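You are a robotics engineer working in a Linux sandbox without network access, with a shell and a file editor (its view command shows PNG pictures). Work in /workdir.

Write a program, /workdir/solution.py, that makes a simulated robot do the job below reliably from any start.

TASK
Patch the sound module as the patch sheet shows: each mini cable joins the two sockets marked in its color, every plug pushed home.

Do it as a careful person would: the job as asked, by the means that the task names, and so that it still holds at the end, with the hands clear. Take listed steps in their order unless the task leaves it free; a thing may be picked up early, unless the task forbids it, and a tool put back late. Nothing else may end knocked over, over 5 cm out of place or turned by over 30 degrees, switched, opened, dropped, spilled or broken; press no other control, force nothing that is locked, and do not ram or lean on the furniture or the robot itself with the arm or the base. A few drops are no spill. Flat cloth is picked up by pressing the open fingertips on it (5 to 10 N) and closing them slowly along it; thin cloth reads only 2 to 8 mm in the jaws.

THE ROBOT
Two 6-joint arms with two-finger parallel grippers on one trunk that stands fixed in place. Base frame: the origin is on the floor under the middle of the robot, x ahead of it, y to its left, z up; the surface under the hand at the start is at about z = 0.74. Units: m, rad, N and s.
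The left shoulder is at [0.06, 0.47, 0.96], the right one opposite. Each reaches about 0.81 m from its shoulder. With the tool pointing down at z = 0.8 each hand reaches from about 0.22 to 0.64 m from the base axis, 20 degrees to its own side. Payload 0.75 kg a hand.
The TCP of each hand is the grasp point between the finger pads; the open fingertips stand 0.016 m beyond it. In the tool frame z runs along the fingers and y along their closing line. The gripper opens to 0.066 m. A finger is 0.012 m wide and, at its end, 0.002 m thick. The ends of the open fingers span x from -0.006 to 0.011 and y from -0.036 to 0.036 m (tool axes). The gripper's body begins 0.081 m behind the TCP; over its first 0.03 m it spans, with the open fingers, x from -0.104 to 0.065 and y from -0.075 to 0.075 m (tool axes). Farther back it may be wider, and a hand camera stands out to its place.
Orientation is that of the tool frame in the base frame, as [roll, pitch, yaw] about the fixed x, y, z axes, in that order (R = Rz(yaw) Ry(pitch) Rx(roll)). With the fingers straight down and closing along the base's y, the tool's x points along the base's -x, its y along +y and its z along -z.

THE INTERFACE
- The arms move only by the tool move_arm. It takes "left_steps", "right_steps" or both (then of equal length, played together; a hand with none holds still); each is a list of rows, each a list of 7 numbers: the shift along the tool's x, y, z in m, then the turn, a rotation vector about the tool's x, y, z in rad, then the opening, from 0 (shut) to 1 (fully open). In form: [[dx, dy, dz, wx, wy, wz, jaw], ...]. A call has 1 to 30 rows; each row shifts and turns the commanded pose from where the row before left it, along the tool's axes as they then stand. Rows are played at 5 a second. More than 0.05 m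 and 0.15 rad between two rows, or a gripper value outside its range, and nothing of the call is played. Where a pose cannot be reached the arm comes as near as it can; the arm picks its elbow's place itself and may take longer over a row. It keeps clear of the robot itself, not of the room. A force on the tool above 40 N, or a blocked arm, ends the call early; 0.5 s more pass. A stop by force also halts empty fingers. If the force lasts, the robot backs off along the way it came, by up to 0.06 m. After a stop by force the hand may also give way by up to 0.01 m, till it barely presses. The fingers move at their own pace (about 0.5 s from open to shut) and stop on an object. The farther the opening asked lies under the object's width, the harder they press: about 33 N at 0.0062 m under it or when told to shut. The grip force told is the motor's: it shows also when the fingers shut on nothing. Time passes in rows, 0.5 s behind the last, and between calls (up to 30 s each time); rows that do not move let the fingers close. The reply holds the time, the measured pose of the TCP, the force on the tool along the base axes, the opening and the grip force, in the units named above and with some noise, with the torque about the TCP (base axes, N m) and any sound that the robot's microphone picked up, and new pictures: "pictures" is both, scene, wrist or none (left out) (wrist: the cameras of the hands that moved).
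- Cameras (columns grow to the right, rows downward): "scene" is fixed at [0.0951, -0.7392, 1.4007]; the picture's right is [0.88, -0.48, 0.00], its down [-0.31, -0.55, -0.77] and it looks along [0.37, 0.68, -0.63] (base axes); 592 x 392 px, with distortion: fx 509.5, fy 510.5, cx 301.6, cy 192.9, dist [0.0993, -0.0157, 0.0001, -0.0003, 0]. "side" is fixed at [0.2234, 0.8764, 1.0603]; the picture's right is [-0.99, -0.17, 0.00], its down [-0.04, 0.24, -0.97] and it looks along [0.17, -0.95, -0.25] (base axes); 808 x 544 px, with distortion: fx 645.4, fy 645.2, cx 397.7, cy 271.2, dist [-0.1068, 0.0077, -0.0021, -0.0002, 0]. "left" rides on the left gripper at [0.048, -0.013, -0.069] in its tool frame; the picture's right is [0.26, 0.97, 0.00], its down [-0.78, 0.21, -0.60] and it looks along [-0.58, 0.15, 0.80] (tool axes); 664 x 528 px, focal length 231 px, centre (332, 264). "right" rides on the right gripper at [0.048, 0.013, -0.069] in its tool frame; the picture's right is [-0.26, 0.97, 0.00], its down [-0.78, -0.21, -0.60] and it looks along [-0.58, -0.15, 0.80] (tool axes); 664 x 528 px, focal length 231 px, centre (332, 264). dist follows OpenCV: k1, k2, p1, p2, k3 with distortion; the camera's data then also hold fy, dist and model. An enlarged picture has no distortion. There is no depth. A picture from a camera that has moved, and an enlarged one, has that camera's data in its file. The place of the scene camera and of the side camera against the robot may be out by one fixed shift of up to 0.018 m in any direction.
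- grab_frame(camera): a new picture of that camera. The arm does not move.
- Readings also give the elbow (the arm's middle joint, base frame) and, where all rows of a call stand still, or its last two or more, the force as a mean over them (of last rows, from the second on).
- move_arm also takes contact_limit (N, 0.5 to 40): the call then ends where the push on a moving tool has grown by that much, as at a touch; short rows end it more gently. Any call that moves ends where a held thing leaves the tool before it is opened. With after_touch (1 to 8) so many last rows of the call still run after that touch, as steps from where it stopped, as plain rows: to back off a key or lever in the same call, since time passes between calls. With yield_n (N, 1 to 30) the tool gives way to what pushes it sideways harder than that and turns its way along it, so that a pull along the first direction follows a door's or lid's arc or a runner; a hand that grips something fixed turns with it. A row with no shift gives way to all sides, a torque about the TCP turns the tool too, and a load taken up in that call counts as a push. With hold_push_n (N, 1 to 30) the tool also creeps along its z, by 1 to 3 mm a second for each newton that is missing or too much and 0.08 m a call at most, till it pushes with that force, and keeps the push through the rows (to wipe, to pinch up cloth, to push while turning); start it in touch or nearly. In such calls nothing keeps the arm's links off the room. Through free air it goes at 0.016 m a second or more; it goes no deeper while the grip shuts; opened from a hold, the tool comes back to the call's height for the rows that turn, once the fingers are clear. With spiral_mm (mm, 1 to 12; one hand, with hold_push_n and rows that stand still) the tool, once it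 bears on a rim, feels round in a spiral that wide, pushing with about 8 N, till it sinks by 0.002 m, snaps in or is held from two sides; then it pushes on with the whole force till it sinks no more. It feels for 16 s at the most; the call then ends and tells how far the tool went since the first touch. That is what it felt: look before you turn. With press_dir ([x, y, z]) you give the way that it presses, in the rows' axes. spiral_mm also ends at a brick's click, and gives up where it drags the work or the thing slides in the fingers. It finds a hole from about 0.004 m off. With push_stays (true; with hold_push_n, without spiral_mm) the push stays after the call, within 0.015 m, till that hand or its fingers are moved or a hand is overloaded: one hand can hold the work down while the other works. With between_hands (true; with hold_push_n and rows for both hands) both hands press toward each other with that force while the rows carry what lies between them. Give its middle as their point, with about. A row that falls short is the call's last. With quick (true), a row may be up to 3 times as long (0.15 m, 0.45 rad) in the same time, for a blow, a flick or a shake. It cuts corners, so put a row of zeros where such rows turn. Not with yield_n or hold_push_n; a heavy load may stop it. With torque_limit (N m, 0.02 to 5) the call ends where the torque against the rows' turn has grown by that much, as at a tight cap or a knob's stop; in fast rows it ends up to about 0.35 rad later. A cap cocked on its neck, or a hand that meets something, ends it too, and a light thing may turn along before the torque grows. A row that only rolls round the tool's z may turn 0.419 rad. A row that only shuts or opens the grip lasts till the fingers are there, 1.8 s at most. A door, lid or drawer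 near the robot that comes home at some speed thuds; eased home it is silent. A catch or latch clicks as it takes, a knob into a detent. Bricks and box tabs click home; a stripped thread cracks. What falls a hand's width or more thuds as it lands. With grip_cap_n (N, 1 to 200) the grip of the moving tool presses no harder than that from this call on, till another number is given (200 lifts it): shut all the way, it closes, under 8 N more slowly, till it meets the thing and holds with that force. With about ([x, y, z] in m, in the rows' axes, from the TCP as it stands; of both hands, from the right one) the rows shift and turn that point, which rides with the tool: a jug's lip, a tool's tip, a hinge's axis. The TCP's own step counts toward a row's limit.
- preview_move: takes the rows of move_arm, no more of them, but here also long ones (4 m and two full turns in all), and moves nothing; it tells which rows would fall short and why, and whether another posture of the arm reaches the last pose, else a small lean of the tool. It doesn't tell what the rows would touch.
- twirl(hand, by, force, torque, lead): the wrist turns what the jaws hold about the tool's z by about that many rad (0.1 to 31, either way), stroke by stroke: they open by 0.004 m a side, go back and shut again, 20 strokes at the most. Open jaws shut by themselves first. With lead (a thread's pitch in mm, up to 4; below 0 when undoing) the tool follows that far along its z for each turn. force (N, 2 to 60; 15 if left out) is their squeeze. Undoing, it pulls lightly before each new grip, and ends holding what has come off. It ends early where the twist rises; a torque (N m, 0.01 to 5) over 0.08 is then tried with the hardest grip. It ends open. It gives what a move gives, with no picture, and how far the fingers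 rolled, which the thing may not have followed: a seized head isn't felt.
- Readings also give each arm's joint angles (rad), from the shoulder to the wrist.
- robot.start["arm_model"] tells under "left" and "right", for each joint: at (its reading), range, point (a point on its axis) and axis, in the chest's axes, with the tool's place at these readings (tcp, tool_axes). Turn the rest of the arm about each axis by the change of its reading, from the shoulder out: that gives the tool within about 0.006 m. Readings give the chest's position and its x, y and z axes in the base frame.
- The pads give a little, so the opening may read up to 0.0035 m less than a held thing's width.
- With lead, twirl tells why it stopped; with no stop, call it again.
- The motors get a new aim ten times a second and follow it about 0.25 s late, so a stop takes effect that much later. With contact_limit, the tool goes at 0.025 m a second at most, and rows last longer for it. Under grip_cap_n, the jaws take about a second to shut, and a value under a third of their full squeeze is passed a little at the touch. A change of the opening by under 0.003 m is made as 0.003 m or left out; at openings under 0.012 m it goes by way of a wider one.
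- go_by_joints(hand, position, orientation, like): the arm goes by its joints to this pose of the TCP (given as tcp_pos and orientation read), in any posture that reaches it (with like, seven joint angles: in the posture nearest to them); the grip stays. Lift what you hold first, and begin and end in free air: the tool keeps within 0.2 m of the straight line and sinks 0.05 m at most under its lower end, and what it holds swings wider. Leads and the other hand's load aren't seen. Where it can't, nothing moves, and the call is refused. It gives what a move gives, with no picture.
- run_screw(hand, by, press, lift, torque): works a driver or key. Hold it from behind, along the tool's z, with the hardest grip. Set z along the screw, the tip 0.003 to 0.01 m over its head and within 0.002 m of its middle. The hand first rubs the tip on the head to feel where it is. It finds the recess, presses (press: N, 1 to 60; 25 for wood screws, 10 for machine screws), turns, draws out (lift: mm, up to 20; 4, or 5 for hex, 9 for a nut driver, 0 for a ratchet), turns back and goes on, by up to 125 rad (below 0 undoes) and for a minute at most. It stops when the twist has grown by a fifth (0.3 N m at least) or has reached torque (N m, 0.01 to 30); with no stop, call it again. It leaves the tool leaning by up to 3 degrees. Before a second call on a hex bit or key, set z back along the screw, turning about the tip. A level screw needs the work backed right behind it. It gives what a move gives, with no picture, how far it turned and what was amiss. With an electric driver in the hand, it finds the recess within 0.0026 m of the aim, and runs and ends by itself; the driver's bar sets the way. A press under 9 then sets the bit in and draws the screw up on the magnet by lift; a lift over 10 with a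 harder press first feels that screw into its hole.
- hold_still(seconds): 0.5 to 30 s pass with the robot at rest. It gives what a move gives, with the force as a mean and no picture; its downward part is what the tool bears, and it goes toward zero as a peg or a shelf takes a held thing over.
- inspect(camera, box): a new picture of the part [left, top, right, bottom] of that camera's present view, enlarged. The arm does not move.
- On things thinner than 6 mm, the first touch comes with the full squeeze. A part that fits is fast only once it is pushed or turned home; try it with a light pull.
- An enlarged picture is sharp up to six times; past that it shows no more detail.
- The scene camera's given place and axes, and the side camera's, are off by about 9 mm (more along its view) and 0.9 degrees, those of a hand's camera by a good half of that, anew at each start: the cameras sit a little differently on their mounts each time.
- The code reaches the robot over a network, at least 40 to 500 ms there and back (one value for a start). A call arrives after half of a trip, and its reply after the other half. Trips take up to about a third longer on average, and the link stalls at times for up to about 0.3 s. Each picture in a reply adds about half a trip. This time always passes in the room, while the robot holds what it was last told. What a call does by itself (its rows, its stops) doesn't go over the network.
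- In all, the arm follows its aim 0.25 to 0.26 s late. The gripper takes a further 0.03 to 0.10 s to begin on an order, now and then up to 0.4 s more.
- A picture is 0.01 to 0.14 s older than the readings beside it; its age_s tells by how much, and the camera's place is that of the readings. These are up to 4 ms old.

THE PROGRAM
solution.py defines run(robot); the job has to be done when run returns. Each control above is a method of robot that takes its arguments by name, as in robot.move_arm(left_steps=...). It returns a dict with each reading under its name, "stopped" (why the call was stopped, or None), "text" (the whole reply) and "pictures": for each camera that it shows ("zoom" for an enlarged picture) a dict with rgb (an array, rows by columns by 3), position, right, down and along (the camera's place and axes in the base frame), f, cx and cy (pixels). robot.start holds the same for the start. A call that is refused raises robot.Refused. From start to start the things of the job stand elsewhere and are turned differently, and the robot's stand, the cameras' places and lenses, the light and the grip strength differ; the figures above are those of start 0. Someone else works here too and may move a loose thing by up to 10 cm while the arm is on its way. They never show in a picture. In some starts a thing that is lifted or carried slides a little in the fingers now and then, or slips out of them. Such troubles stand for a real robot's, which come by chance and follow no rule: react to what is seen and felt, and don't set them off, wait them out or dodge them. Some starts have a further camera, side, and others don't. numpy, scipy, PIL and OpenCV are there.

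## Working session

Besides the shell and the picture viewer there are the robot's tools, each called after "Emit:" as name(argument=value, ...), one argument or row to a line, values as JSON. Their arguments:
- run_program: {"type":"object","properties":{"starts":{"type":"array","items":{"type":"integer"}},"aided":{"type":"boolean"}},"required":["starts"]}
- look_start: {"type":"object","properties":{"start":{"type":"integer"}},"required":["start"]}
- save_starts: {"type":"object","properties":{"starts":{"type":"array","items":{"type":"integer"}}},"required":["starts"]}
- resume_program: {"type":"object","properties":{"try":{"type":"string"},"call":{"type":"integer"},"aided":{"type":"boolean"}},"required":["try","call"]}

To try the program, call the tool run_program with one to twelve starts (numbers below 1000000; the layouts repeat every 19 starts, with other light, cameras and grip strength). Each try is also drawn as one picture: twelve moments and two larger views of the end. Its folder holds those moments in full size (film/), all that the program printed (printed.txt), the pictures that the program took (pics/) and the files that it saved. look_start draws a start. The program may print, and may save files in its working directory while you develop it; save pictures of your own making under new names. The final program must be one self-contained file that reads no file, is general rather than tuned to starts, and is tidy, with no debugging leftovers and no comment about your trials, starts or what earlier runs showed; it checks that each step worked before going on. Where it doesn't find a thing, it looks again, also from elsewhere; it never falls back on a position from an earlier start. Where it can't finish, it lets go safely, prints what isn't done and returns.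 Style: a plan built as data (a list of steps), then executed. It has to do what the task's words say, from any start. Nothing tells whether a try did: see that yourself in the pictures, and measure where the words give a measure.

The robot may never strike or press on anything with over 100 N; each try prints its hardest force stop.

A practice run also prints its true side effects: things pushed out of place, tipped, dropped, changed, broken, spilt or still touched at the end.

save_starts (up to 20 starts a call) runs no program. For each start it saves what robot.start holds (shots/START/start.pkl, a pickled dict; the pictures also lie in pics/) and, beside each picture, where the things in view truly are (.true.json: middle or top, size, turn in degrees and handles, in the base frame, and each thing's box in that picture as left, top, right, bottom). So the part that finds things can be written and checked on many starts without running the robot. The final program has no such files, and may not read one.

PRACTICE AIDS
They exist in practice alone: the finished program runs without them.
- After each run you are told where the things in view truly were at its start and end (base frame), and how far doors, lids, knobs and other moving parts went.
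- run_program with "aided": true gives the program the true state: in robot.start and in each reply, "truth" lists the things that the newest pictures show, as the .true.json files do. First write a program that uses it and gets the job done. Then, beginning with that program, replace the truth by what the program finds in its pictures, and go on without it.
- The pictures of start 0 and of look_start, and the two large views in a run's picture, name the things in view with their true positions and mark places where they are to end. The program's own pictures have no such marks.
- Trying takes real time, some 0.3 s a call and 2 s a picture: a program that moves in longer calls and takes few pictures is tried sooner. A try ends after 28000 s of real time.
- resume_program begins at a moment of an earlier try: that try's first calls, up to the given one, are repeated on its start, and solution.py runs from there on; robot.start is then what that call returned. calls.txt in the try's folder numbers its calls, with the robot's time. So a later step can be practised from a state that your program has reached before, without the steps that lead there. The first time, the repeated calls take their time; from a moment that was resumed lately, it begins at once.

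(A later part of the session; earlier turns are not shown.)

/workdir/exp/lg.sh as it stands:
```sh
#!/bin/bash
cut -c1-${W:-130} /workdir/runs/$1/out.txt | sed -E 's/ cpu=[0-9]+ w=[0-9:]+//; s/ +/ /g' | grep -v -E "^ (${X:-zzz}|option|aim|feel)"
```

```bash
cd /workdir; cat src/i_hold.py
```

```text
# ------------------------------------------------------------- holding plugs

class Hold:
    """A way to hold a plug.

    angle is that between the fingers and the pin, which leans toward the camera; the fingers
    meet the axis so far back from the pin's tip, and so deep along their own length.
    """

    def __init__(self, angle, back, depth):
        self.angle, self.back = np.asarray(angle), back
        self.point = np.array([FINGER_MIDDLE, 0, FINGER_END - depth])

    def tool(self, plug, closing):
        """Tool poses that hold the plug so, once fingers that close along the given directions have squared it."""
        axis, angle = unit(plug[:3, 2] - (closing @ plug[:3, 2])[..., None] * closing), self.angle[..., None]
        z = axis * np.cos(angle) + np.cross(axis, closing) * np.sin(angle)
        axes = np.stack(np.broadcast_arrays(np.cross(closing, z), closing, z), -1)
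        return frame(axes, on_axis(plug, self.back) - axes @ self.point)

    def plug(self):
        """The plug's frame in the tool frame."""
        return plug_frame(self.point, about(Y, self.angle)[:, 2], self.back)


# Holds for plugging in; the flatter ones reach farther.
INSERTS = [Hold(angle * DEG, 0.030, 0.009) for angle in (48, 51.5, 55)]
# A hold that keeps the fingers clear of a cable that curls behind its plug.
BY_THE_FRONT = Hold(75 * DEG, 0.021, 0.008)
PICK_DEPTH, NARROW, ONE_PLUG = 0.0038, 0.024, (0.006, 0.0115)
CABLE, HANGING_Z, CLOSE, RAKE_LEAN = 0.3, 1.0, 0.025, 35 * DEG
# How far the hand leans to swivel a plug on the table, and how much farther till its housing is just clear of the table.
SWIVEL_TILT, FURTHER_TILT = 43 * DEG, 5 * DEG
PIVOT, HOUSING = np.array([(FINGER_MIDDLE, 0, FINGER_END - PICK_DEPTH), (-0.104, 0, -0.1)])
DRAWN_IN = np.array([0.001, 0, -0.002])  # how closing fingers shift a hanging plug
# How far from its expected place a held plug is searched for, in the tool frame: along, across and out of the
# fingers' plane; and how far turned in and out of that plane.
GRIP_RANGES = np.array([0.01, 0.008, 0.002, 0.55, 0.3])
LEEWAY = 1.25  # the misfit that is put up with where gripping anew would cost much


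class Grip:
    """What a hand holds: a cable's colour and the plug's frame in the tool frame."""

    def __init__(self, colour, plug):
        self.colour, self.plug = colour, plug
        self.unseen = self.failures = 0
        self.socket = None  # the socket that the pin is in
        self.evaded = []  # for each try that the cable's other plug has evaded, the way that the hand leant
        self.forget_sightings()

    def forget_sightings(self):
        self.bearings, self.ranges = collections.deque(maxlen=3), collections.deque(maxlen=9)
        self.merit = 0.0  # that of the clearest sighting
        self.landed = False  # once the tip has touched the panel, touch tells its range better than sight

    def note(self, plug, merit, eye):
        """Take in one more sighting of the plug's ends. A picture tells their bearings well, but their ranges badly."""
        ends = on_axis(plug, np.array([0, BARREL_END])) - eye
        self.bearings.append(unit(ends))
        if not (self.landed and len(self.ranges) > 2):
            self.ranges.append(length(ends))
        tip, rear = eye + unit(np.median(self.bearings, 0)) * np.median(self.ranges, 0)[:, None]
        self.plug, self.merit = plug_frame(tip, unit(tip - rear)), max(self.merit, merit)

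    def angle(self):
        """The angle between the fingers and the pin."""
        return np.arctan2(self.plug[0, 2], self.plug[2, 2])

    def reach(self):
        """How far back from the pin's tip the fingers meet the plug's axis, and how deep along their own length."""
        back = (self.plug[0, 3] - FINGER_MIDDLE) / max(self.plug[0, 2], 0.1)
        return back, FINGER_END - on_axis(self.plug, back)[2]

    def misfit(self, side):
        """How far the plug is from sitting as it should for entering a socket; up to 1 will do."""
        back, depth = self.reach()
        return 0.3 * self.failures + max(
            abs(depth - 0.011) / 0.012, abs(back - 0.03) / 0.01, abs(self.angle() / DEG - 48) / 18, abs(self.plug[1, 2]) / 0.3,
            (0.026 - clearance(self.plug, side)) / 0.02, 0.72 * np.sqrt(self.unseen))

    def firm(self, side):
        """Whether the plug can be pushed home as it is held."""
        return self.reach()[1] > 0.005 and clearance(self.plug, side) > PIN + 0.005


def clearance(held, side):
    """How far the whole hand stays behind the tip of a held plug."""
    spheres = hand_spheres(side, 2 * BARREL_RADIUS)
    return ((held[:3, 3] - spheres[:, :3]) @ held[:3, 2] - spheres[:, 3]).min()


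def upright(held, point, back, headings):
    """Tool poses, toward the headings, that have a held plug pin down through point, so far back from its tip."""
    axes = aligning(held[:3, 2], -Z)
    axes = about(Z, headings - np.arctan2(axes[1, 2], axes[0, 2])) @ axes
    return frame(axes, point - axes @ on_axis(held, back))


def leant(pose, angle):
    """A pose for swivelling with the hand leant farther, about its fingertips; or less far, about its housing."""
    centre = PIVOT if angle > 0 else HOUSING
    return pose @ frame(about(Y, angle), centre) @ shift(-centre)


def facing(plug):
    """A frame at the plug's middle with x along its pin and z toward the origin, as far as that goes."""
    middle, x = on_axis(plug, PLUG_MIDDLE), plug[:3, 2]
    y = unit(np.cross(x, middle))
    return frame(np.transpose([x, y, np.cross(x, y)]), middle)


def fit_grip(arm, picture):
    """Measure in a picture how the plug sits in the fingers; tells whether it was seen."""
    grip, tool = arm.grip, inverse(arm.mount)
    along, across = about(Y, grip.angle())[:, [2, 0]].T
    ranges = GRIP_RANGES[:, None] * [along, across, Y, across, Y] @ tool[:3, :3].T
    likeness, before = picture.likeness(grip.colour), tool @ grip.plug
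    plug, merit = fit_plug(picture, likeness, before, ranges)
    gain = merit - plug_merits(picture, softened(picture, likeness, before), before[:3, 3], before[:3, 2])
    g = arm.mount @ plug; b = (g[0, 3] - FINGER_MIDDLE) / max(g[0, 2], 0.1); print('   grip', round(merit, 2), 'gain', round(gain, 2), 'back', round(b * 1e3, 1), 'depth', round((FINGER_END - on_axis(g, b)[2]) * 1e3, 1), np.degrees(np.arctan2(g[:2, 2], g[2, 2])).round(1))  # DEV
    if merit < 0.72:
        return False
    if gain > 0.25 + 0.5 * max(0, grip.merit - merit):  # it has moved
        grip.forget_sightings()
    if merit > grip.merit - 0.2:  # else it is partly hidden
        grip.note(arm.mount @ plug, merit, arm.mount[:3, 3])
    grip.unseen = 0
    return True


def covered(picture, points, colours):
    """For points in the base frame, whether the picture shows one of the colours there."""
    pixels = picture.pixel(carry(inverse(picture.pose), points))
    return picture.shows(pixels) & (np.max([sample(picture.likeness(colour), pixels) for colour in colours], 0) > 0.6)


def flanks(picture, plug, backs):
    """How much of the table is covered by cables to the left and to the right of a lying plug, so far back from its tip."""
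    along, aside = combinations(np.linspace(-0.008, 0.008, 13), np.arange(0.0075, 0.017, 0.001))
    places, aside = on_axis(plug, np.add.outer(backs, along)) - 0.003 * Z, np.outer(aside, unit(np.cross(Z, plug[:3, 2])))
    return np.array([covered(picture, places + sign * aside, COLOURS).mean(-1) for sign in (1, -1)])


class Handling:
    """Picks a cable up and passes its ends between the hands till both hold them fit to plug in."""

    def __init__(self, rig, survey):
        self.rig, self.survey, self.world, self.arms = rig, survey, rig.world, rig.arms
        self.partings = collections.Counter()  # for each colour, how often its plugs were parted from their neighbours
        self.picks = collections.Counter()  # for each colour and arm, how often that arm has gone for it

    def glimpse(self, arm, colour, plug, spread, hanging):
        """The plugs that one picture shows around the expected one, the nearest first."""
        middle = on_axis(plug, PLUG_MIDDLE)
        picture = self.rig.look(arm, middle, 2 * spread + 0.06)
        plane, eye = picture.pose @ facing(inverse(picture.pose) @ plug), picture.pose[:3, 3]
        search = self.survey.lenient(LYING_NEAR) if not hanging else HANGING_ANYWHERE if spread > 0.04 else HANGING_NEAR
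        seen = plugs_in(picture, colour, plane, spread, search)
        seen = [plug for plug in seen if length(np.cross(unit(on_axis(plug, PLUG_MIDDLE) - eye), middle - eye)) < 1.3 * spread]
        return sorted(seen, key=lambda plug: length(on_axis(plug, PLUG_MIDDLE) - middle))

    def sight(self, arm, colour, plug, spreads, hanging=True):
        """The plug that is expected about there, as the hand sees it now; what a wide look finds is looked at closely."""
        for spread in spreads:
            for seen in self.glimpse(arm, colour, plug, spread, hanging)[:2]:
                closer = self.glimpse(arm, colour, seen, CLOSE, hanging) if spread > 0.05 and hanging else [seen]
                if closer:
                    return closer[0]
            print('   not seen', spread)  # DEV
            self.rig.wait(1)
        raise Trouble(f"the {colour} plug is not where it was expected")

    def note_grip(self, arm, colour, hold):
        """Check that the shut fingers hold one plug, and note it."""
        print('   shut', round(arm.opening, 4), arm.force)  # DEV
        if not ONE_PLUG[0] < arm.opening < ONE_PLUG[1]:
            raise Trouble(f"the {arm.name} hand did not get the {colour} plug alone")
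        arm.grip = Grip(colour, hold.plug())

    def shut(self, arm, colour, hold):
        self.rig.set_jaw(arm, 0)
        self.note_grip(arm, colour, hold)

    def look_at_grip(self, arm):
        return self.rig.look(arm, carry(arm.pose, on_axis(arm.grip.plug, 0.022)), 0.07)

    def see_grip(self, arm):
        """Measure the grip in a close picture; tells whether the plug was seen, and counts the times that it was not."""
        arm.grip.unseen += 1
        return fit_grip(arm, self.look_at_grip(arm))

    def let_go(self, arm):
        arm.grip = None
        self.rig.set_jaw(arm, NARROW)

    # ---- picking a cable off the table

    def pick_options(self, picture, colour, plug):
        """For each hand its best way to pick a lying plug, as (cost, arm, plug, hold, pose).

        No cable should lie under the fingers, nor across the plug, least of all ahead of the fingers.
        """
        rolls, angles, backs = combinations(np.arange(-30, 31, 10) * DEG, np.arange(75, 126, 10) * DEG, np.linspace(0.0215, 0.0305, 4))
        flat = plug_frame(on_axis(plug, PLUG_MIDDLE), level(plug[:3, 2]), PLUG_MIDDLE)
        poses = Hold(angles, backs, PICK_DEPTH).tool(flat, about(flat[:3, 2], rolls) @ np.cross(flat[:3, 2], Z))
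        clutter = flanks(picture, plug, backs).mean(0)
        along = np.arange(0.002, 0.07, 0.001)
        crossed = covered(picture, on_axis(plug, along) + 0.004 * Z, set(COLOURS) - {colour})
        burden = (crossed * np.where(along < backs[:, None] + 0.008, 3, 1)).max(1)
        for arm in self.arms:
            joints, margin = arm.solve(poses)
            costs = (3 * (angles - 85 * DEG) ** 2 + 8 * rolls ** 2 + 200 * abs(backs - 0.0245)
                     + 5 * np.tanh(8 * clutter) + burden + length(plug[:3, 3] - arm.shoulder)
                     + crowding(self.world.gaps(arm, joints, NARROW)[:, 1:] - 0.003, 0.025).sum(1)
                     + cramp(np.minimum(margin, arm.solve(shift(0.06 * Z) @ poses)[1]))
                     + self.rig.whim * self.rig.chance.normal())
            best = costs.argmin()
            print('      option', arm.name, costs[best].round(1), clutter[best].round(2), burden[best]) if costs[best] < 9 else 0  # DEV
            yield costs[best], arm, plug, Hold(angles[best], backs[best], PICK_DEPTH), poses[best]

    def wall_side(self, plug, room):
        """The side on which the module leaves a plug on the table less than this room: 1 for its left, -1 for its right, else 0."""
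        sides = on_axis(plug, BARREL_END) + np.outer((room, -room), unit(np.cross(Z, plug[:3, 2])))
        return (1, -1) @ self.world.over_module(sides, 0).astype(int)

    def pick(self, colour, handicap=lambda arm: 0):
        """Find a loose plug and pick it up, swivelled in the grip for plugging in; handicap is a cost for either arm."""
        self.world.hanging = None
        for picture, plugs in self.survey.search(colour):
            options = [option for plug in plugs for option in self.pick_options(picture, colour, plug)]
            cost, arm, plug, hold, pose = min(options, key=lambda option: option[0] + handicap(option[1]) + 3 * self.picks[colour, option[1]])
            print('   pick', [round(float(o[0]), 2) for o in options], arm.name, plug[:3, 3].round(3), np.degrees(hold.angle).round(), hold.back)  # DEV
            if cost < 17:
                break
        else:
            raise Trouble(f"no {colour} plug was found within reach")
        left, right = flanks(picture, plug, np.array([hold.back]))[:, 0]
        may_part = self.partings[colour] < 4 and on_axis(plug, PLUG_END)[2] < TABLE_Z + 0.028
        hemmed_in = max(left, right) > 0.75 or self.wall_side(plug, 0.028)
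        print('   flanks', round(left, 2), round(right, 2), self.wall_side(plug, 0.028), self.wall_side(plug, 0.048))  # DEV
        if (may_part and hemmed_in) or (not self.go_down(arm, colour, plug, hold, pose, NARROW) and may_part):
            self.part(arm, colour, plug, 1 if left > right else -1)
            return self.pick(colour, handicap)
        self.picks[colour, arm] += 1
        self.rig.set_jaw(arm, 0, grip_cap_n=14)
        if arm.opening > ONE_PLUG[1]:
            self.pass_over_neighbour(arm)
        place = carry(arm.pose, hold.point)
        self.rig.straight(arm, shift(0.01 * Z) @ arm.pose, pace=0.35)
        self.note_grip(arm, colour, hold)
        self.draw_forward(arm, level(plug[:3, 2]))

        def clutter(places):
            around = places[:, None] + 0.004 * np.array(list(itertools.product(range(-3, 4), range(-3, 4), [-1])))
            own = covered(picture, around, [colour]) & (length(places - on_axis(plug, hold.back))[:, None] > 0.015)
            return 3 * np.tanh(8 * (covered(picture, around, set(COLOURS) - {colour}) | own).mean(1))

        self.swivel(arm, self.resting(arm, place, clutter))

    def go_down(self, arm, colour, plug, hold, pose, opening):
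        """Bring the fingers, opened so far, down to the table at a lying plug; tells whether they got there."""
        other = self.rig.other(arm)
        arm.jaw = opening / FULL_OPENING
        self.rig.route({arm: arm.solve(shift(0.05 * np.cross(pose[:3, 1], level(plug[:3, 2]))) @ pose)[0], other: other.home})
        return self.touch_down(arm, self.come_over(arm, colour, plug, hold, 0.005 if opening else 0.0022) + 0.002)

    def part(self, arm, colour, plug, side):
< truncated lines 271-314 >
...e=0.45)
        raise Trouble(f"the {arm.name} hand does not get over the {colour} plug")

    def touch_down(self, arm, distance):
        """Lower the fingertips till they rest lightly on the table; tells whether they got there."""
        goal = arm.pose[2, 3] - distance
        self.rig.press(arm, shift(np.outer((0.4, 0.8, 1, 1), -distance * Z)) @ arm.pose, (0, 1, 2, -2))
        print('   touch', round(distance * 1e3, 1), 'short', round((arm.pose[2, 3] - goal) * 1e3, 1), arm.pose[2, 3].round(4), arm.force)  # DEV
        return arm.pose[2, 3] - goal < 0.0095

    def pass_over_neighbour(self, arm):
        """Another cable is caught beside the plug: narrow the fingers above it, so that they come down inside it."""
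        low = arm.pose
        print('   neighbour', round(arm.opening, 4))  # DEV
        self.rig.set_jaw(arm, 0.018)
        for _ in range(4):
            if arm.pose[2, 3] < low[2, 3] + 0.0035:
                self.rig.straight(arm, shift(0.0055 * Z) @ low)
        self.rig.set_jaw(arm, 0.0115)
        self.touch_down(arm, arm.pose[2, 3] - low[2, 3] + 0.002)
        self.rig.set_jaw(arm, 0)

    def resting(self, arm, place, clutter=lambda places: 0):
        """A pose near a place in which the held plug lies on the table and the hand leans over its cable.

        Other places are taken only near the module, where the table surely is.
        """
        grid = np.transpose(combinations(np.arange(-0.13, 0.08, 0.02), np.arange(-0.34, 0.35, 0.02), [0]))
        places = np.vstack([place, self.world.panel[:3, 3] + grid]) * (1, 1, 0) + (TABLE_Z + 0.005) * Z
        costs = (15 * length(places - place) + clutter(places) + 99 * self.world.over_module(places, 0.018)
                 + 80 * (self.rig.tether([places] * 2) + 0.02 - CABLE_REACH).clip(0))
        which, headings = combinations(np.argsort(costs)[:70], np.arange(0, 360, 15) * DEG)
        axes = attitude(headings, SWIVEL_TILT, np.pi)
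        poses = frame(axes, places[which] - axes @ PIVOT)
        joints, margins = arm.solve(np.array([poses, retracted(poses, 0.03), leant(poses, FURTHER_TILT)]))
        gaps = self.world.gaps(arm, joints)[..., 1:].min((0, 2))
        costs = (costs[which] + 0.8 * abs(joints[0] - arm.joints)[:, 3:].sum(1) + np.where(gaps > 0.006, 0, np.inf)
                 + 2 * cramp(margins.min(0)))
        j = self.rig.cheapest(arm, poses, costs, "a free place on the table"); k = length(joints[0] - j).argmin(); print('   resting', (places[which[k]] - place).round(3), round(headings[k] / DEG), round(costs[k], 1), (j - arm.joints).round(1), gaps[k].min().round(3))  # DEV
        return arm.links(self.rig.cheapest(arm, poses, costs, "a free place on the table"))[0]

    def press_rear(self, arm, poses, forces):
        """Press the held plug on the table through these poses; tells whether it has turned far enough."""
        self.rig.press(arm, poses, forces)
        print('   swivel', (carry(arm.pose, PIVOT)[2] - TABLE_Z).round(4), np.degrees(np.arccos(-arm.pose[2, 2])).round(1), arm.force)  # DEV
        arm.grip.forget_sightings()
        return self.see_grip(arm) and clearance(arm.grip.plug, arm.side) > 0.012

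    def swivel(self, arm, pose):
        """Press the rear of the lightly held plug on the table, so that it turns between the fingers; then grip it hard."""
        self.rig.route({arm: arm.solve(retracted(pose, 0.03))[0]})
        arm.grip.plug = frame(about(Y, 60 * DEG - arm.grip.angle()), PIVOT) @ shift(-PIVOT) @ arm.grip.plug
        landing = blend(arm.pose, pose, np.array([0.3, 0.6, 0.8, 1]))
        leaning = blend(pose, leant(pose, FURTHER_TILT), np.array([0, 0.4, 0.7, 1, 1]))
        if not self.press_rear(arm, np.vstack([landing, leaning]), (0, 0, 1, 3, 3, 3, 3, 3, 0)):
            # Fingertips that touch down early leave room to lean farther; otherwise the housing has touched first.
            pose, way = shift(-0.002 * Z) @ arm.pose, 1 if carry(arm.pose, PIVOT)[2] > TABLE_Z + 0.0115 else -1
            for angle in way * np.array([3.5, 6, -3.5]) * DEG:
                if self.press_rear(arm, blend(arm.pose, leant(pose, angle), np.array([0.3, 0.6, 0.8, 1, 1, 1])), (1, 3, 3, 3, 3, 0)):
                    break
        self.rig.straight(arm, shift(0.03 * Z) @ arm.pose, pace=0.5)
        self.rig.set_jaw(arm, 0, grip_cap_n=200)

    def lift(self, arm):
        """Raise the held end, as nearly straight up as the arm can, till the cable hangs clear.

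        The hand first turns its cable's side inward: later, with its fingers level, that turn would wind the cable round them.
        """
        outward = level(arm.pose[:3, 3] - arm.shoulder)
        turns, pitches, reaches = combinations(np.arange(-30, 31, 15) * DEG, np.arange(0, 131, 10) * DEG, np.arange(-0.15, 0.151, 0.03))
        axes = attitude(np.arctan2(outward[1], outward[0]) + turns, pitches, arm.side * 80 * DEG)
        for height in (TABLE_Z + 0.18, HANGING_Z + 0.27):
            if height > arm.pose[2, 3] + 0.04:
                poses = frame(axes, (*arm.pose[:2, 3], height) + np.outer(reaches, outward))
                self.rig.route({arm: self.rig.cheapest(arm, poses, pitches + abs(turns) + 15 * abs(reaches), "up")})

    def pick_up(self, colour):
        """Pick a cable up by one plug, and lift it till the other one hangs free."""
        self.pick(colour)
        self.lift(self.rig.holders()[0])

    # ---- taking the hanging end

    def middle(self, taker=None):
        """Where the hands meet: over the module, so that a cable that slips lands within reach; a little toward the taker."""
        return np.array([np.clip(self.world.panel[0, 3] - 0.07, 0.31, 0.41), 0.02 * taker.side if taker else 0, HANGING_Z])

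    def presenting(self, arm):
        """Joints that hold the cable's end so that its other plug hangs in the middle.

        One finger is above the other, so a pull cannot swivel the plug, and the cable leaves on the robot's side.
        """
        turns, pitches, rolls = combinations(np.arange(20, 101, 10) * DEG, np.arange(50, 101, 10) * DEG, np.arange(60, 106, 15) * DEG)
        axes = attitude(-arm.side * turns, pitches, arm.side * rolls)
        cable_end = self.middle(self.rig.other(arm)) + (CABLE + 0.01) * Z + 0.02 * axes @ arm.grip.plug[:3, 2]
        poses = frame(axes, cable_end - axes @ on_axis(arm.grip.plug, PLUG_END))
        costs = 0.5 * abs(turns - 60 * DEG) + abs(pitches - 80 * DEG) + abs(rolls - 90 * DEG)
        return self.rig.cheapest(arm, poses, costs, "the middle", further=lambda joints: 0.5 * abs(joints - arm.joints).max(1))

    def letting_hang(self, arm, hanging):
        """Joints that hold the plug pin down at a place."""
        outward, turns = level(hanging - arm.shoulder), np.arange(-70, 71, 10) * DEG
        poses = upright(arm.grip.plug, hanging, PLUG_MIDDLE, np.arctan2(outward[1], outward[0]) + turns)
        costs = abs(turns) + 3 * cramp(arm.solve(shift(-0.06 * Z) @ np.array([poses, retracted(poses, 0.07)]))[1].min(0))
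        return self.rig.cheapest(arm, poses, costs, "the middle", further=lambda joints: 0.3 * abs(joints - arm.joints).max(1))

    def approach(self, arm, plug, hold, distance, inertia):
        """Joints that stand a distance short of holding a hanging plug, with the hand clear of its cable.

        The cable has to pass on the hand's inner side, or it would catch on the housing once the hands are level.
        """
        other = self.rig.other(arm)
        turns, leans = combinations(np.arange(-70, 71, 10) * DEG, np.arange(-35, 36, 7) * DEG)
        sideways = unit(np.cross(-plug[:3, 2], about(Z, turns) @ level(plug[:3, 3] - arm.shoulder)))
        poses = hold.tool(plug, np.cos(leans)[:, None] * sideways + np.outer(np.sin(leans), plug[:3, 2]))
        body = hand_spheres(arm.side, FULL_OPENING)[:BODY_SPHERES]
        centres = body[:, :3] @ np.swapaxes(poses[:, :3, :3], 1, 2) + poses[:, None, :3, 3]
        rear = on_axis(plug, 0.065)
        cable = np.vstack([np.linspace(rear, end, 20) for end in (self.middle(arm) + CABLE * Z, rear + 0.2 * Z, on_axis(plug, 0.14))])
        gaps = (length(centres[:, :, None] - cable) - body[:, 3:]).min((1, 2))
        postures, margin = arm.solve(poses)
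        costs = (7 * (1 - gaps / 0.065).clip(0) ** 2 + 3 * leans ** 2 + 3 * (arm.side * leans < -0.01) + 0.5 * turns ** 2
                 + 2 * cramp(margin / 1.3) + 3 * cramp((postures[:, 2] - JOINT_LOW[2]) / 2.8)
                 + sum(3 * (1 - length(poses[:, :3, 0] - way) / 0.7).clip(0) for way in other.grip.evaded[-2:]))

        def further(joints):
            near = arm.solve(retracted(arm.links(joints)[0], -distance))[0]
            gaps = gap_between((arm, other), (np.array([joints, near]), other.joints)).min(0)
            return inertia * abs(joints - arm.joints).max(1) + 5 * crowding(gaps, 0.05)

        j = self.rig.cheapest(arm, retracted(poses, distance), costs, "the hanging plug", further=further); k = abs(arm.solve(retracted(poses, distance))[0] - j).sum(1).argmin(); print('   approach', round(turns[k] / DEG), round(leans[k] / DEG), round(gaps[k], 3), j.round(2), plug[:3, 3].round(3), plug[:3, 2].round(2)); return j  # DEV
        return self.rig.cheapest(arm, retracted(poses, distance), costs, "the hanging plug", further=further)

    def come_round(self, arm, colour, plug, hold):
        """By sight, bring the open fingers round a hanging plug."""
        first, dodges = plug, 0
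        for tries in range(8):
            before, plug = plug, self.sight(arm, colour, plug, (CLOSE, 0.045, 0.08))
            dodges += tries > 1 and length(on_axis(plug, hold.back) - on_axis(before, hold.back)) > 0.011
            if dodges > 1 or length(plug[:3, 2] - first[:3, 2]) > 30 * DEG:
                raise Trouble(f"the {arm.name} hand pushes the {colour} plug away")
            offset = carry(inverse(arm.pose), on_axis(plug, hold.back)) + DRAWN_IN - hold.point
            pose = hold.tool(plug, arm.pose[:3, 1]) @ shift(DRAWN_IN)
            turn = length(rotation_vector(inverse(arm.pose) @ pose)) if tries < 4 else 0
            misses = offset @ about(Y, hold.angle) / (0.003, 0.007, 0.0035)
            print('   home', (offset @ about(Y, hold.angle) * 1e3).round(1), round(turn / DEG, 1), plug[:3, 2].round(2), arm.force)  # DEV
            if max(length(misses), turn / (4 * DEG)) < max(1, 0.3 * tries + 0.1):
                return
            if turn < 2.5 * DEG:
                pose = arm.pose @ shift(offset)
            if length(offset) > 0.04 or abs(offset[1]) > arm.opening / 2 - 0.012:
                pose = retracted(pose, 0.022)
            self.rig.straight(arm, pose, pace=0.45)
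        raise Trouble(f"the {arm.name} hand does not get round the {colour} plug")

    def let_hang(self, taker, holder):
        """Bring the taker's end down and let it hang; tells where its plug then is."""
        self.spread()
        self.rig.route({holder: self.presenting(holder), taker: self.letting_hang(taker, self.middle(taker) + 0.03 * Z)})
        plug = shift(-0.02 * Z) @ taker.pose @ taker.grip.plug
        taker.grip, holder.grip.evaded = None, []
        self.rig.set_jaw(taker, FULL_OPENING)
        self.rig.straight(taker, retracted(taker.pose, 0.08))
        return self.sight(taker, holder.grip.colour, plug_frame(on_axis(plug, PLUG_MIDDLE), -Z, PLUG_MIDDLE), (0.06, 0.12))

    def find_hanging(self, taker, holder, hold):
        """Hold the cable up in the middle and find its free plug; a curled cable hangs less far down."""
        taker.jaw = 1.0
        for rise, distance in ((0, 0.14), (0.09, 0.17), (0, 0.22)):
            plug = plug_frame(self.middle(taker) + rise * Z, -Z, PLUG_MIDDLE)
            goals = {} if rise or distance > 0.2 else {holder: self.presenting(holder)}
            self.rig.route({**goals, taker: self.approach(taker, plug, hold, distance, 0 if goals else 0.4)}, floor=HANGING_Z + 0.22)
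            self.rig.wait(1.5)
            with contextlib.suppress(Trouble):
                return self.sight(taker, holder.grip.colour, plug, (0.08, 0.14))
            self.rig.check_grips()
        raise Trouble("the cable's free plug was not seen")

    def take_hanging(self, taker, hold):
        """Let the cable hang from the other hand, and take its free end."""
        holder = self.rig.other(taker)
        grip, top = holder.grip, self.middle(taker) + CABLE * Z
        if len(grip.evaded) % 3 == 2 and not taker.grip:
            hold = BY_THE_FRONT
        self.world.hanging = box_along(self.middle(taker), top, 0.02)
        plug = self.let_hang(taker, holder) if taker.grip else self.find_hanging(taker, holder, hold)
        self.world.hanging = box_along(plug[:3, 3], top, 0.015)
        self.rig.route({taker: self.approach(taker, plug, hold, 0.08, 0.4)})
        grip.evaded.append(taker.pose[:3, 0])
        self.come_round(taker, grip.colour, plug, hold)
        self.shut(taker, grip.colour, hold)
        grip.evaded, self.world.hanging = [], None
        self.rig.straight(taker, shift(0.04 * Z + 0.03 * level(taker.shoulder - taker.pose[:3, 3])) @ taker.pose)
        self.see_grip(taker)

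    def spread(self):
        """Hold both ends side by side, with their pins down."""
        goals, turns = {}, np.arange(10, 81, 10) * DEG
        for arm in self.arms:
            held = arm.grip.plug if arm.grip.misfit(arm.side) < LEEWAY else INSERTS[0].plug()
            poses = upright(held, self.middle() + (0, 0.1 * arm.side, 0.08), PLUG_MIDDLE, -arm.side * turns)
            goals[arm] = self.rig.cheapest(arm, poses, abs(turns - 45 * DEG), "the middle")
        self.rig.route(goals)

    def put_down(self):
        """Lay a held cable on the table: beside the module, or in front of it once its other end is plugged in."""
        if len(self.rig.holders()) == 2 and not any(arm.grip.socket for arm in self.arms):
            with contextlib.suppress(Trouble):
                self.spread()
        for arm in sorted(self.rig.holders(), key=lambda arm: arm.pose[2, 3]):
            colour, other = arm.grip.colour, self.rig.other(arm)
            if not (arm.grip.socket or other.grip):
                place = arm.pose[:3, 3] * (1, 1, 0) + TABLE_Z * Z
                if colour not in self.world.entered.values():
                    # The free plug lands far back, and the cable is laid from there toward the robot.
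                    far, place = (self.world.panel[:3, 3] + (x, 0.29 * arm.side, TABLE_Z - PANEL_Z) for x in (0.08, -0.07))
                    self.lift(arm)
                    self.rig.route({arm: self.survey.view(arm, far, 0.36), other: other.home})
                with contextlib.suppress(Trouble):
                    pose = self.resting(arm, place)
                    self.rig.route({arm: arm.solve(retracted(pose, 0.03))[0], other: other.home})
                    self.rig.straight(arm, retracted(pose, 0.01), pace=0.4)
            self.rig.dropped[colour] = arm.pose[:3, 3]
            self.let_go(arm)
            self.rig.withdraw(arm, 0.06)
```

```bash
cd /workdir; W=170 exp/lg.sh 037_start81 | sed -n 30,135p; grep -l SHORT runs/03[3-7]_start*/out.txt | while read f; do echo $f $(grep -c SHORT $f); done
```

```text
 pin [-0.4 0.4 27.7] [0.7 0.6] 139 0.86 [-3.3 -6.3 3.2] 3
 grip 1.14 gain 0.06 back 28.8 depth 8.9 [55.9 -2.1]
 pin [0.6 2.2 9. ] [0.3 0.9] 146 0.79 [-3.8 -6.9 2.2] 4
 crossing 0
 try -0.3 [0. 0. 0.] 1.5
 standing 1.1 [ 1.8 1.2 -3. ] [3.4 4.4] rim 3.4 held [ 1.1 -0.4 -3.4] [-3. -5.6 6.1]
 drive 5 False [-0.5 0.3 -4.6] [-1.2 -1.3 1.7]
 standing 1.07 [-2. -1.1 -3.7] [-7.2 -3.5] rim 3.1 held [ 3.9 1.8 -4.4] [-1.2 -1.3 1.7]
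[52 t=98] push_home ('right', (1, 2), 52)
 drive 5 False [-2.3 -1. -3.6] [2.8 0.9 1.2]
 standing 1.07 [-1.4 -0.8 -3.8] [-4.6 -2. ] rim 3.4 held [ 3.6 1.5 -4.5] [2.8 0.9 1.2]
 drive 9 False [-1.9 -0.8 -3.5] [ 3.4 5. -2.2]
 standing 1.11 [-0.8 -0.2 -4.5] [-2. 0.5] rim 4.5 held [ 2.8 0.8 -5.1] [ 3.4 5. -2.2]
[57 t=106] take_standing ('right', (1, 2), 52)
 standing 1.32 [ 1.1 0.8 -4.6] [1.1 1.5] rim 4.5 held [ -0.9 -2.4 -13.9] [ 2.5 6.4 -3.4]
 regrip [ 7.4 -0.7 1. ]
 regrip [-6. -0.2 -2.8]
 regrip [1.6 1. 0.5]
 shut 0.0092 [-6.5 -6.8 0. ]
 SHORT 67 n: row 2 (row 2: joint 2 at its end (1 is at the shoulder); short by 0.01 m and 0.017 rad)
 drive 30 False [ -0.5 -0.4 -12.6] [0.4 0.6 8.5]
 standing 1.19 [ 0.1 0.1 -9.1] [-1.7 -0.1] rim 8.8 held [-0.6 1.4 -8.4] [0.4 0.6 8.5]
[70 t=122] take_standing ('right', (1, 2), 52)
 standing 1.22 [ 1.1 1.4 -9. ] [0.1 2.3] rim 8.9 held [ -5.2 -12. -34.4] [ 4.5 8.6 -2.6]
 regrip [ 3.6 -0.5 1.8]
 regrip [ 1.6 1. -0.2]
 shut 0.0092 [0.1 0.6 0.2]
 SHORT 78 n: row 3 (row 3: joint 2 at its end (1 is at the shoulder); short by 0.031 m and 0.052 rad)
 drive 34 False [ 0.5 -0.9 -5.8] [5.3 6.1 3.1]
 standing 1.18 [ 0. 0. -9.1] [-0.5 0.1] rim 9.0 held [-1. 1.3 -8.7] [5.3 6.1 3.1]
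[81 t=135] take_standing ('right', (1, 2), 52)
 standing 1.29 [ 0.4 0.5 -9.3] [-0.9 0.4] rim 9.0 held [ -5.7 -4.8 -21.4] [ 5.4 8.7 -2.6]
 regrip [ 3.3 -1.3 1.7]
 regrip [-0.7 0.2 -0.8]
 shut 0.0092 [-5.5 -5.6 -5. ]
 SHORT 89 n: row 2 (row 2: joint 2 at its end (1 is at the shoulder); short by 0.022 m and 0.035 rad)
 drive 37 False [ 0.7 0. -3.9] [4.6 7. 5. ]
 standing 1.07 [-0.2 -0.1 -9.9] [-0.6 1.1] rim 9.9 held [ -0.7 0.2 -10.4] [4.6 7. 5. ]
[92 t=148] take_standing ('right', (1, 2), 52)
 standing 1.26 [-0.7 0.2 -9.8] [-1.2 0.7] rim 9.8 held [ -5.1 -10.1 -31.6] [ 4.2 8.2 -3.8]
 regrip [2.8 0.9 0.3]
 regrip [-4.6 0.3 -2.3]
 regrip [ 0.3 0.1 -0.2]
 shut 0.0092 [2. 0.6 0.2]
 STOPPED 102 stopped in row 6 (right hand): the arm was blocked; the commanded pose is now the measured one
 pulled [0.4 0.9 0.4]
 standing 1.14 [ 0.3 0.3 -9.5] [1.5 1.5] rim 9.8 held [-0.4 0.3 -8.8] [0.4 0.9 0.4]
 STOPPED 105 stopped in row 6 (right hand): the arm was blocked; the commanded pose is now the measured one
 pulled [1.6 0.8 0.4]
 standing 1.18 [-0.7 -0.3 -7.4] [-2.9 -2.4] rim 7.0 held [ 0.5 1.1 -6.4] [1.6 0.8 0.4]
 STOPPED 108 stopped in row 6 (right hand): the arm was blocked; the commanded pose is now the measured one
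 pulled [1.1 1.7 1.4]
 standing 1.16 [-0.7 -0.3 -5.5] [-2.6 -3.5] rim 5.0 held [ 0.8 1.6 -4.5] [1.1 1.7 1.4]
 lifted -0.2
 STOPPED 113 stopped in row 5 (right hand): the arm was blocked; the commanded pose is now the measured one
 pulled [-0.6 -3.6 0. ]
 standing 1.31 [-0.8 -0.3 -2.4] [-0.7 -1.2] rim 2.4 held [-1.4 -0.7 -1. ] [-0.6 -3.6 0. ]
 lifted 4.8
green: the green plug is jammed
[118 t=178] recover green
 grip 1.21 gain 0.09 back 23.7 depth 2.2 [60.5 -0.8]
[122 t=183] hover ('right', (1, 2), 52)
 hover 5.61 [ 0.92 1.17 0.7 -0.1 0.37 0.13]
 panel [-13. 0.3 -11.3] 171 0.83
[124 t=184] push_home ('right', (1, 2), 52)
[124 t=184] take_standing ('right', (1, 2), 52)
 standing 0.39 [ 4.4 -1.9 -6.6] [6.1 0.3] rim 6.9 held [ 1.3 -1.2 -7.7] [-4.3 -7.4 2.9]
 unsure 1.0 0.008
green: the green plug is not seen in its socket
[126 t=187] recover green
 grip 1.12 gain 0.06 back 24.1 depth 3.2 [59. -1.2]
[130 t=193] hover ('right', (1, 2), 52)
 hover 5.61 [ 0.92 1.17 0.7 -0.1 0.37 0.13]
 panel [-13.3 0.7 -11.1] 175 0.87
[132 t=195] push_home ('right', (1, 2), 52)
[132 t=195] take_standing ('right', (1, 2), 52)
 standing 0.4 [ 2.5 -3.1 4.5] [ 1.5 -3.5] rim -4.6 held [ 1.9 0.7 -8. ] [-4.8 -7.4 1.9]
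 unsure 1.0 0.008
green: the green plug is not seen in its socket
[134 t=198] recover green
 grip 1.14 gain 0.06 back 23.9 depth 2.5 [60.5 -1.3]
[138 t=204] take_hanging right
 approach -40 -21 0.04 [ 1.25 -0.07 1.83 -0.88 0.82 1.66] [ 0.41 -0.02 0.973] [ 0. -0. -1.]
 approach 10 -28 0.057 [ 0.51 0.04 1.95 1.43 0.82 -1.25] [ 0.406 -0.033 0.997] [ 0.08 0.19 -0.98]
 home [-51.1 15.5 65.6] 4.2 [ 0. 0.15 -0.99] [1. 1.2 2. ]
 home [-20.2 -2.9 11.4] 2.4 [-0.02 0.12 -0.99] [-3.1 -3.8 -1.1]
 home [-0.3 0.1 -3.3] 3.2 [-0.02 0.11 -0.99] [-2.5 -3.3 0.3]
 shut 0.0097 [ 1. -0.6 -0.5]
 grip 1.2 gain 0.48 back 27.5 depth 8.9 [57.6 -2.7]
[152 t=228] spread
 grip 1.13 gain 0.02 back 23.9 depth 2.7 [59.6 -0.4]
 grip 1.22 gain 0.12 back 27.3 depth 8.2 [54.7 -2.4]
[155 t=234] hover ('right', (1, 2), 52)
 hover 9.38 [ 0.87 1.15 0.8 0.59 0.27 -0.64]
 panel [-18.7 3.8 -12.6] 148 0.84
[157 t=240] enter ('right', (1, 2), 52)
 grip 1.29 gain 0.08 back 27.1 depth 7.9 [57.6 -1.3]
 pin [-0.6 -0.4 27. ] [-0.1 -0. ] 152 0.85 [-6. -5.5 1.6] 3
 grip 1.27 gain 0.07 back 27.3 depth 8.2 [55.2 -1.7]
 pin [ 0.7 -0.2 9.6] [0. 0.8] 141 0.77 [-4.5 -4.4 2.4] 4
 crossing 0
 try -0.3 [0. 0. 0.] 1.5
 grip 1.23 gain 0.06 back 27.2 depth 7.8 [56.1 -1.4]
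 pin [ 1.8 1.9 10.2] [0.6 1.8] 144 0.79 [-0.3 -0.1 2. ] 5
 standing 1.25 [-0.5 -0.7 -2.9] [-2.2 -0.9] rim 2.8 held [ 0.3 0.3 -3. ] [-5. -5.1 3.9]
 drive 5 False [-0.2 0.3 -5. ] [-6.7 -7.6 6.1]
runs/033_start49/out.txt 3
runs/033_start56/out.txt 3
runs/033_start58/out.txt 1
runs/034_start62/out.txt 1
runs/034_start64/out.txt 1
runs/034_start65/out.txt 2
runs/034_start68/out.txt 4
runs/034_start69/out.txt 1
runs/036_start2129/out.txt 2
runs/037_start77/out.txt 1
runs/037_start80/out.txt 1
runs/037_start81/out.txt 4
runs/037_start83/out.txt 2
```

```bash
cd /workdir; W=170 exp/lg.sh 037_start81 | sed -n 135,175p; for f in $(grep -l SHORT runs/03[3-7]_start*/out.txt); do echo "== $f"; grep -A1 SHORT $f | grep -v '^--' | cut -c1-130 | sed -E 's/ +/ /g; s/\(1 is at the shoulder\)//'; done
```

```text
 drive 5 False [-0.2 0.3 -5. ] [-6.7 -7.6 6.1]
 standing 1.12 [ 0.1 0.4 -4.9] [-3.8 -2.3] rim 4.3 held [ 1.8 2. -5.2] [-6.7 -7.6 6.1]
[167 t=254] push_home ('right', (1, 2), 52)
 HEARD 168 heard: snap
 SHORT 168 n: row 3 (row 3: joint 2 at its end (1 is at the shoulder); short by 0.02 m and 0.035 rad)
 drive 30 True [-1.2 -0.8 -8.8] [ 9.2 11.7 1.6]
 standing 1.02 [ -0.3 -0. -14.3] [-1.2 0. ] rim 14.2 held [ 0.4 0.5 -15.7] [ 9.2 11.7 1.6]
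[173 t=264] hover ('left', (1, 1), 48)
 hover 2.71 [-0.82 0.65 1.92 2.01 0.69 -2.52]
 panel [ 6.5 10.3 -4.2] 262 0.92
[176 t=273] enter ('left', (1, 1), 48)
 grip 1.18 gain 0.04 back 24.5 depth 3.5 [63.2 -2.4]
 pin [ 0. -2. 26.7] [-0.7 0.4] 117 0.83 [-3.2 2.8 2.1] 7
 grip 1.05 gain 0.01 back 23.9 depth 2.3 [61.1 -1.9]
 pin [-1. -1.3 8.1] [-0.7 -0.4] 137 0.8 [ 1.6 -1.2 1.2] 8
 crossing 0
 try -0.3 [0. 0. 0.] 1.5
 grip 1.21 gain 0.04 back 24.0 depth 2.4 [62.1 -2. ]
 pin [ 2.4 -2.9 11.1] [ 0.6 -0.3] 130 0.81 [-1.5 1.6 2.4] 9
 standing 1.02 [-1.3 -0. -3.6] [-0.6 1. ] rim 3.7 held [-0.2 -0.2 -3.7] [-5. 3.7 5.5]
 drive 5 False [ 0.3 0.4 -4.3] [-10. 4.6 4. ]
 standing 1.06 [-1. 0. -8.3] [-2.3 1.2] rim 8.2 held [ 0.3 -0.3 -8.5] [-10. 4.6 4. ]
[186 t=286] push_home ('left', (1, 1), 48)
[187 t=289] take_standing ('left', (1, 1), 48)
 standing 1.33 [-0.1 -0. -8.3] [-0.4 1. ] rim 8.3 held [ 3.9 4.4 -4.7] [-1.1 0.4 -3.3]
 regrip [-0.4 0.9 0.6]
 shut 0.0097 [ 2.7 -2.4 -0.6]
 HEARD 193 heard: snap
 drive 30 True [-0.3 0.3 -5.6] [-0.3 1.4 3.4]
 standing 0.99 [ -0.7 0.2 -14.4] [-1.6 -0.2] rim 14.4 held [ -0.8 0.6 -14.8] [-0.3 1.4 3.4]
[197 t=301] pick yellow
 pick [0.4, inf, 0.4, inf] left [0.396 0.485 0.741] 85.0 0.024499999999999997
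 flanks 0.0 0.0 0 0
 over [ -8.9 8.6 -36.6] [0.4001 0.4903 0.7451] [-1. -0.04 0.05] [ 0.6 -0.3 1.6]
 over [ -1.2 1.4 -17.2] [0.4009 0.4915 0.7437] [-1. -0.04 0.05] [-4. 0.3 1.2]
 over [ 1.2 -0.5 0.2] [0.4011 0.4916 0.7442] [-1. -0.06 0.06] [-3.2 -0.2 1.9]
 touch 10.8 short 3.9 0.7564 [-12.9 -2. 13.9]
 shut 0.0099 [ 0.8 0.9 -3.1]
 resting [0. 0. 0.] 150 1.1 [-0.2 0.6 -0.7 0.3 0.8 0.2] 0.069
[210 t=319] swivel left
 swivel 0.0098 47.4 [-7.5 0.7 8.2]
== runs/033_start49/out.txt
 SHORT 453 n: row 3 (row 3: the arm would meet the robot's body; short by 0.019 m and 0.035 rad)
 drive 30 False [-0.8 0.1 -5.9] [ 0.9 -0.5 4.2]
 SHORT 462 n: row 3 (row 3: the arm would meet the robot's body; short by 0.007 m and 0.017 rad)
 drive 34 True [-0.5 -0.1 -3.6] [-0.7 5.4 10.2]
 SHORT 706 n: row 3 (row 3: the arm would meet the robot's body; short by 0.024 m and 0.035 rad)
 drive 30 True [-0.1 0.4 -6.1] [-1.9 0.4 5.2]
== runs/033_start56/out.txt
 SHORT 563 n: row 3 (row 3: joint 2 at its end ; short by 0.023 m and 0.035 rad)
 drive 30 False [-0.6 0.1 -4.5] [ 3.9 -9.6 3. ]
 SHORT 574 n: row 3 (row 3: joint 2 at its end ; short by 0.029 m and 0.052 rad)
 drive 34 False [ 0. 0.3 -3.3] [ 2.2 -6.9 3.6]
 SHORT 585 n: row 3 (row 3: joint 2 at its end ; short by 0.032 m and 0.052 rad)
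 drive 37 False [-0.2 0.7 -5.8] [ 4. -10.5 0.9]
== runs/033_start58/out.txt
 SHORT 590 n: row 3 (row 3: the arm would meet the robot's body; short by 0.016 m and 0.035 rad)
 drive 30 True [ 0.1 0.3 -5.9] [-0.9 3.4 6.8]
== runs/034_start62/out.txt
 SHORT 55 n: row 3 (row 3: joint 2 at its end ; short by 0.039 m and 0.07 rad)
 HEARD 56 heard: snap
== runs/034_start64/out.txt
 SHORT 63 n: row 3 (row 3: joint 2 at its end ; short by 0.019 m and 0.035 rad)
 HEARD 64 heard: snap
== runs/034_start65/out.txt
 SHORT 302 n: row 2 (row 2: joint 2 at its end ; short by 0.023 m and 0.035 rad)
 drive 30 False [-0.3 0.5 -6.7] [ 3.3 -12.9 2. ]
 SHORT 310 n: row 1 (row 1: joint 2 at its end ; short by 0.008 m and 0.017 rad)
blue: a move ended early (it fell short)
== runs/034_start68/out.txt
 SHORT 268 n: row 3 (row 3: the arm would meet the robot's body; short by 0.007 m and 0.017 rad)
 drive 30 True [-2.3 1.3 -8.7] [-3.8 7.2 12.6]
 SHORT 457 n: row 2 (row 2: the arm would meet the robot's body; short by 0.019 m and 0.035 rad)
 drive 30 False [-0.1 0.4 -6.7] [ 1. -2.4 3.6]
 SHORT 468 n: row 3 (row 3: the arm would meet the robot's body; short by 0.023 m and 0.035 rad)
 drive 34 True [ 0.7 0.6 -5. ] [ 2.8 -6.6 1.7]
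 SHORT 589 n: row 3 (row 3: the arm would meet the robot's body; short by 0.007 m and 0.017 rad)
 drive 30 True [-0.5 -0.2 -5. ] [-0.7 3. 7.8]
== runs/034_start69/out.txt
 SHORT 382 n: row 3 (row 3: joint 2 at its end ; short by 0.039 m and 0.07 rad)
 drive 30 True [-0.5 1.3 -9.7] [ 0.8 -1.7 2. ]
== runs/036_start2129/out.txt
 SHORT 57 n: row 2 (row 2: joint 2 at its end ; short by 0.008 m and 0.017 rad)
 touch 11.0 short 8.0 0.7649 [ 5.3 11.2 0.6]
 SHORT 63 n: row 19 (row 19: the arm would meet the robot's body; short by 0.004 m and 0.035 rad)
green: a move ended early (it fell short)
== runs/037_start77/out.txt
 SHORT 608 n: row 3 (row 3: the arm would meet the robot's body; short by 0.011 m and 0.017 rad)
 drive 30 True [ 0.1 0.3 -5. ] [-0.5 -0.1 8.6]
== runs/037_start80/out.txt
 SHORT 518 n: row 3 (row 3: the arm would meet the robot's body; short by 0.006 m and 0.017 rad)
 drive 30 True [-0.4 0.3 -8.7] [-2.2 2.7 13.3]
== runs/037_start81/out.txt
 SHORT 67 n: row 2 (row 2: joint 2 at its end ; short by 0.01 m and 0.017 rad)
 drive 30 False [ -0.5 -0.4 -12.6] [0.4 0.6 8.5]
 SHORT 78 n: row 3 (row 3: joint 2 at its end ; short by 0.031 m and 0.052 rad)
 drive 34 False [ 0.5 -0.9 -5.8] [5.3 6.1 3.1]
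 SHORT 89 n: row 2 (row 2: joint 2 at its end ; short by 0.022 m and 0.035 rad)
 drive 37 False [ 0.7 0. -3.9] [4.6 7. 5. ]
 SHORT 168 n: row 3 (row 3: joint 2 at its end ; short by 0.02 m and 0.035 rad)
 drive 30 True [-1.2 -0.8 -8.8] [ 9.2 11.7 1.6]
== runs/037_start83/out.txt
 SHORT 80 n: row 3 (row 3: joint 2 at its end ; short by 0.029 m and 0.052 rad)
 drive 30 True [-0.6 0. -5.7] [ 4.3 8.3 -0.1]
 SHORT 83 n: row 2 (row 2: joint 2 at its end ; short by 0.01 m and 0.017 rad)
 drive 34 False [-0.1 0.7 -1.4] [ 1. 3.3 10.1]
```

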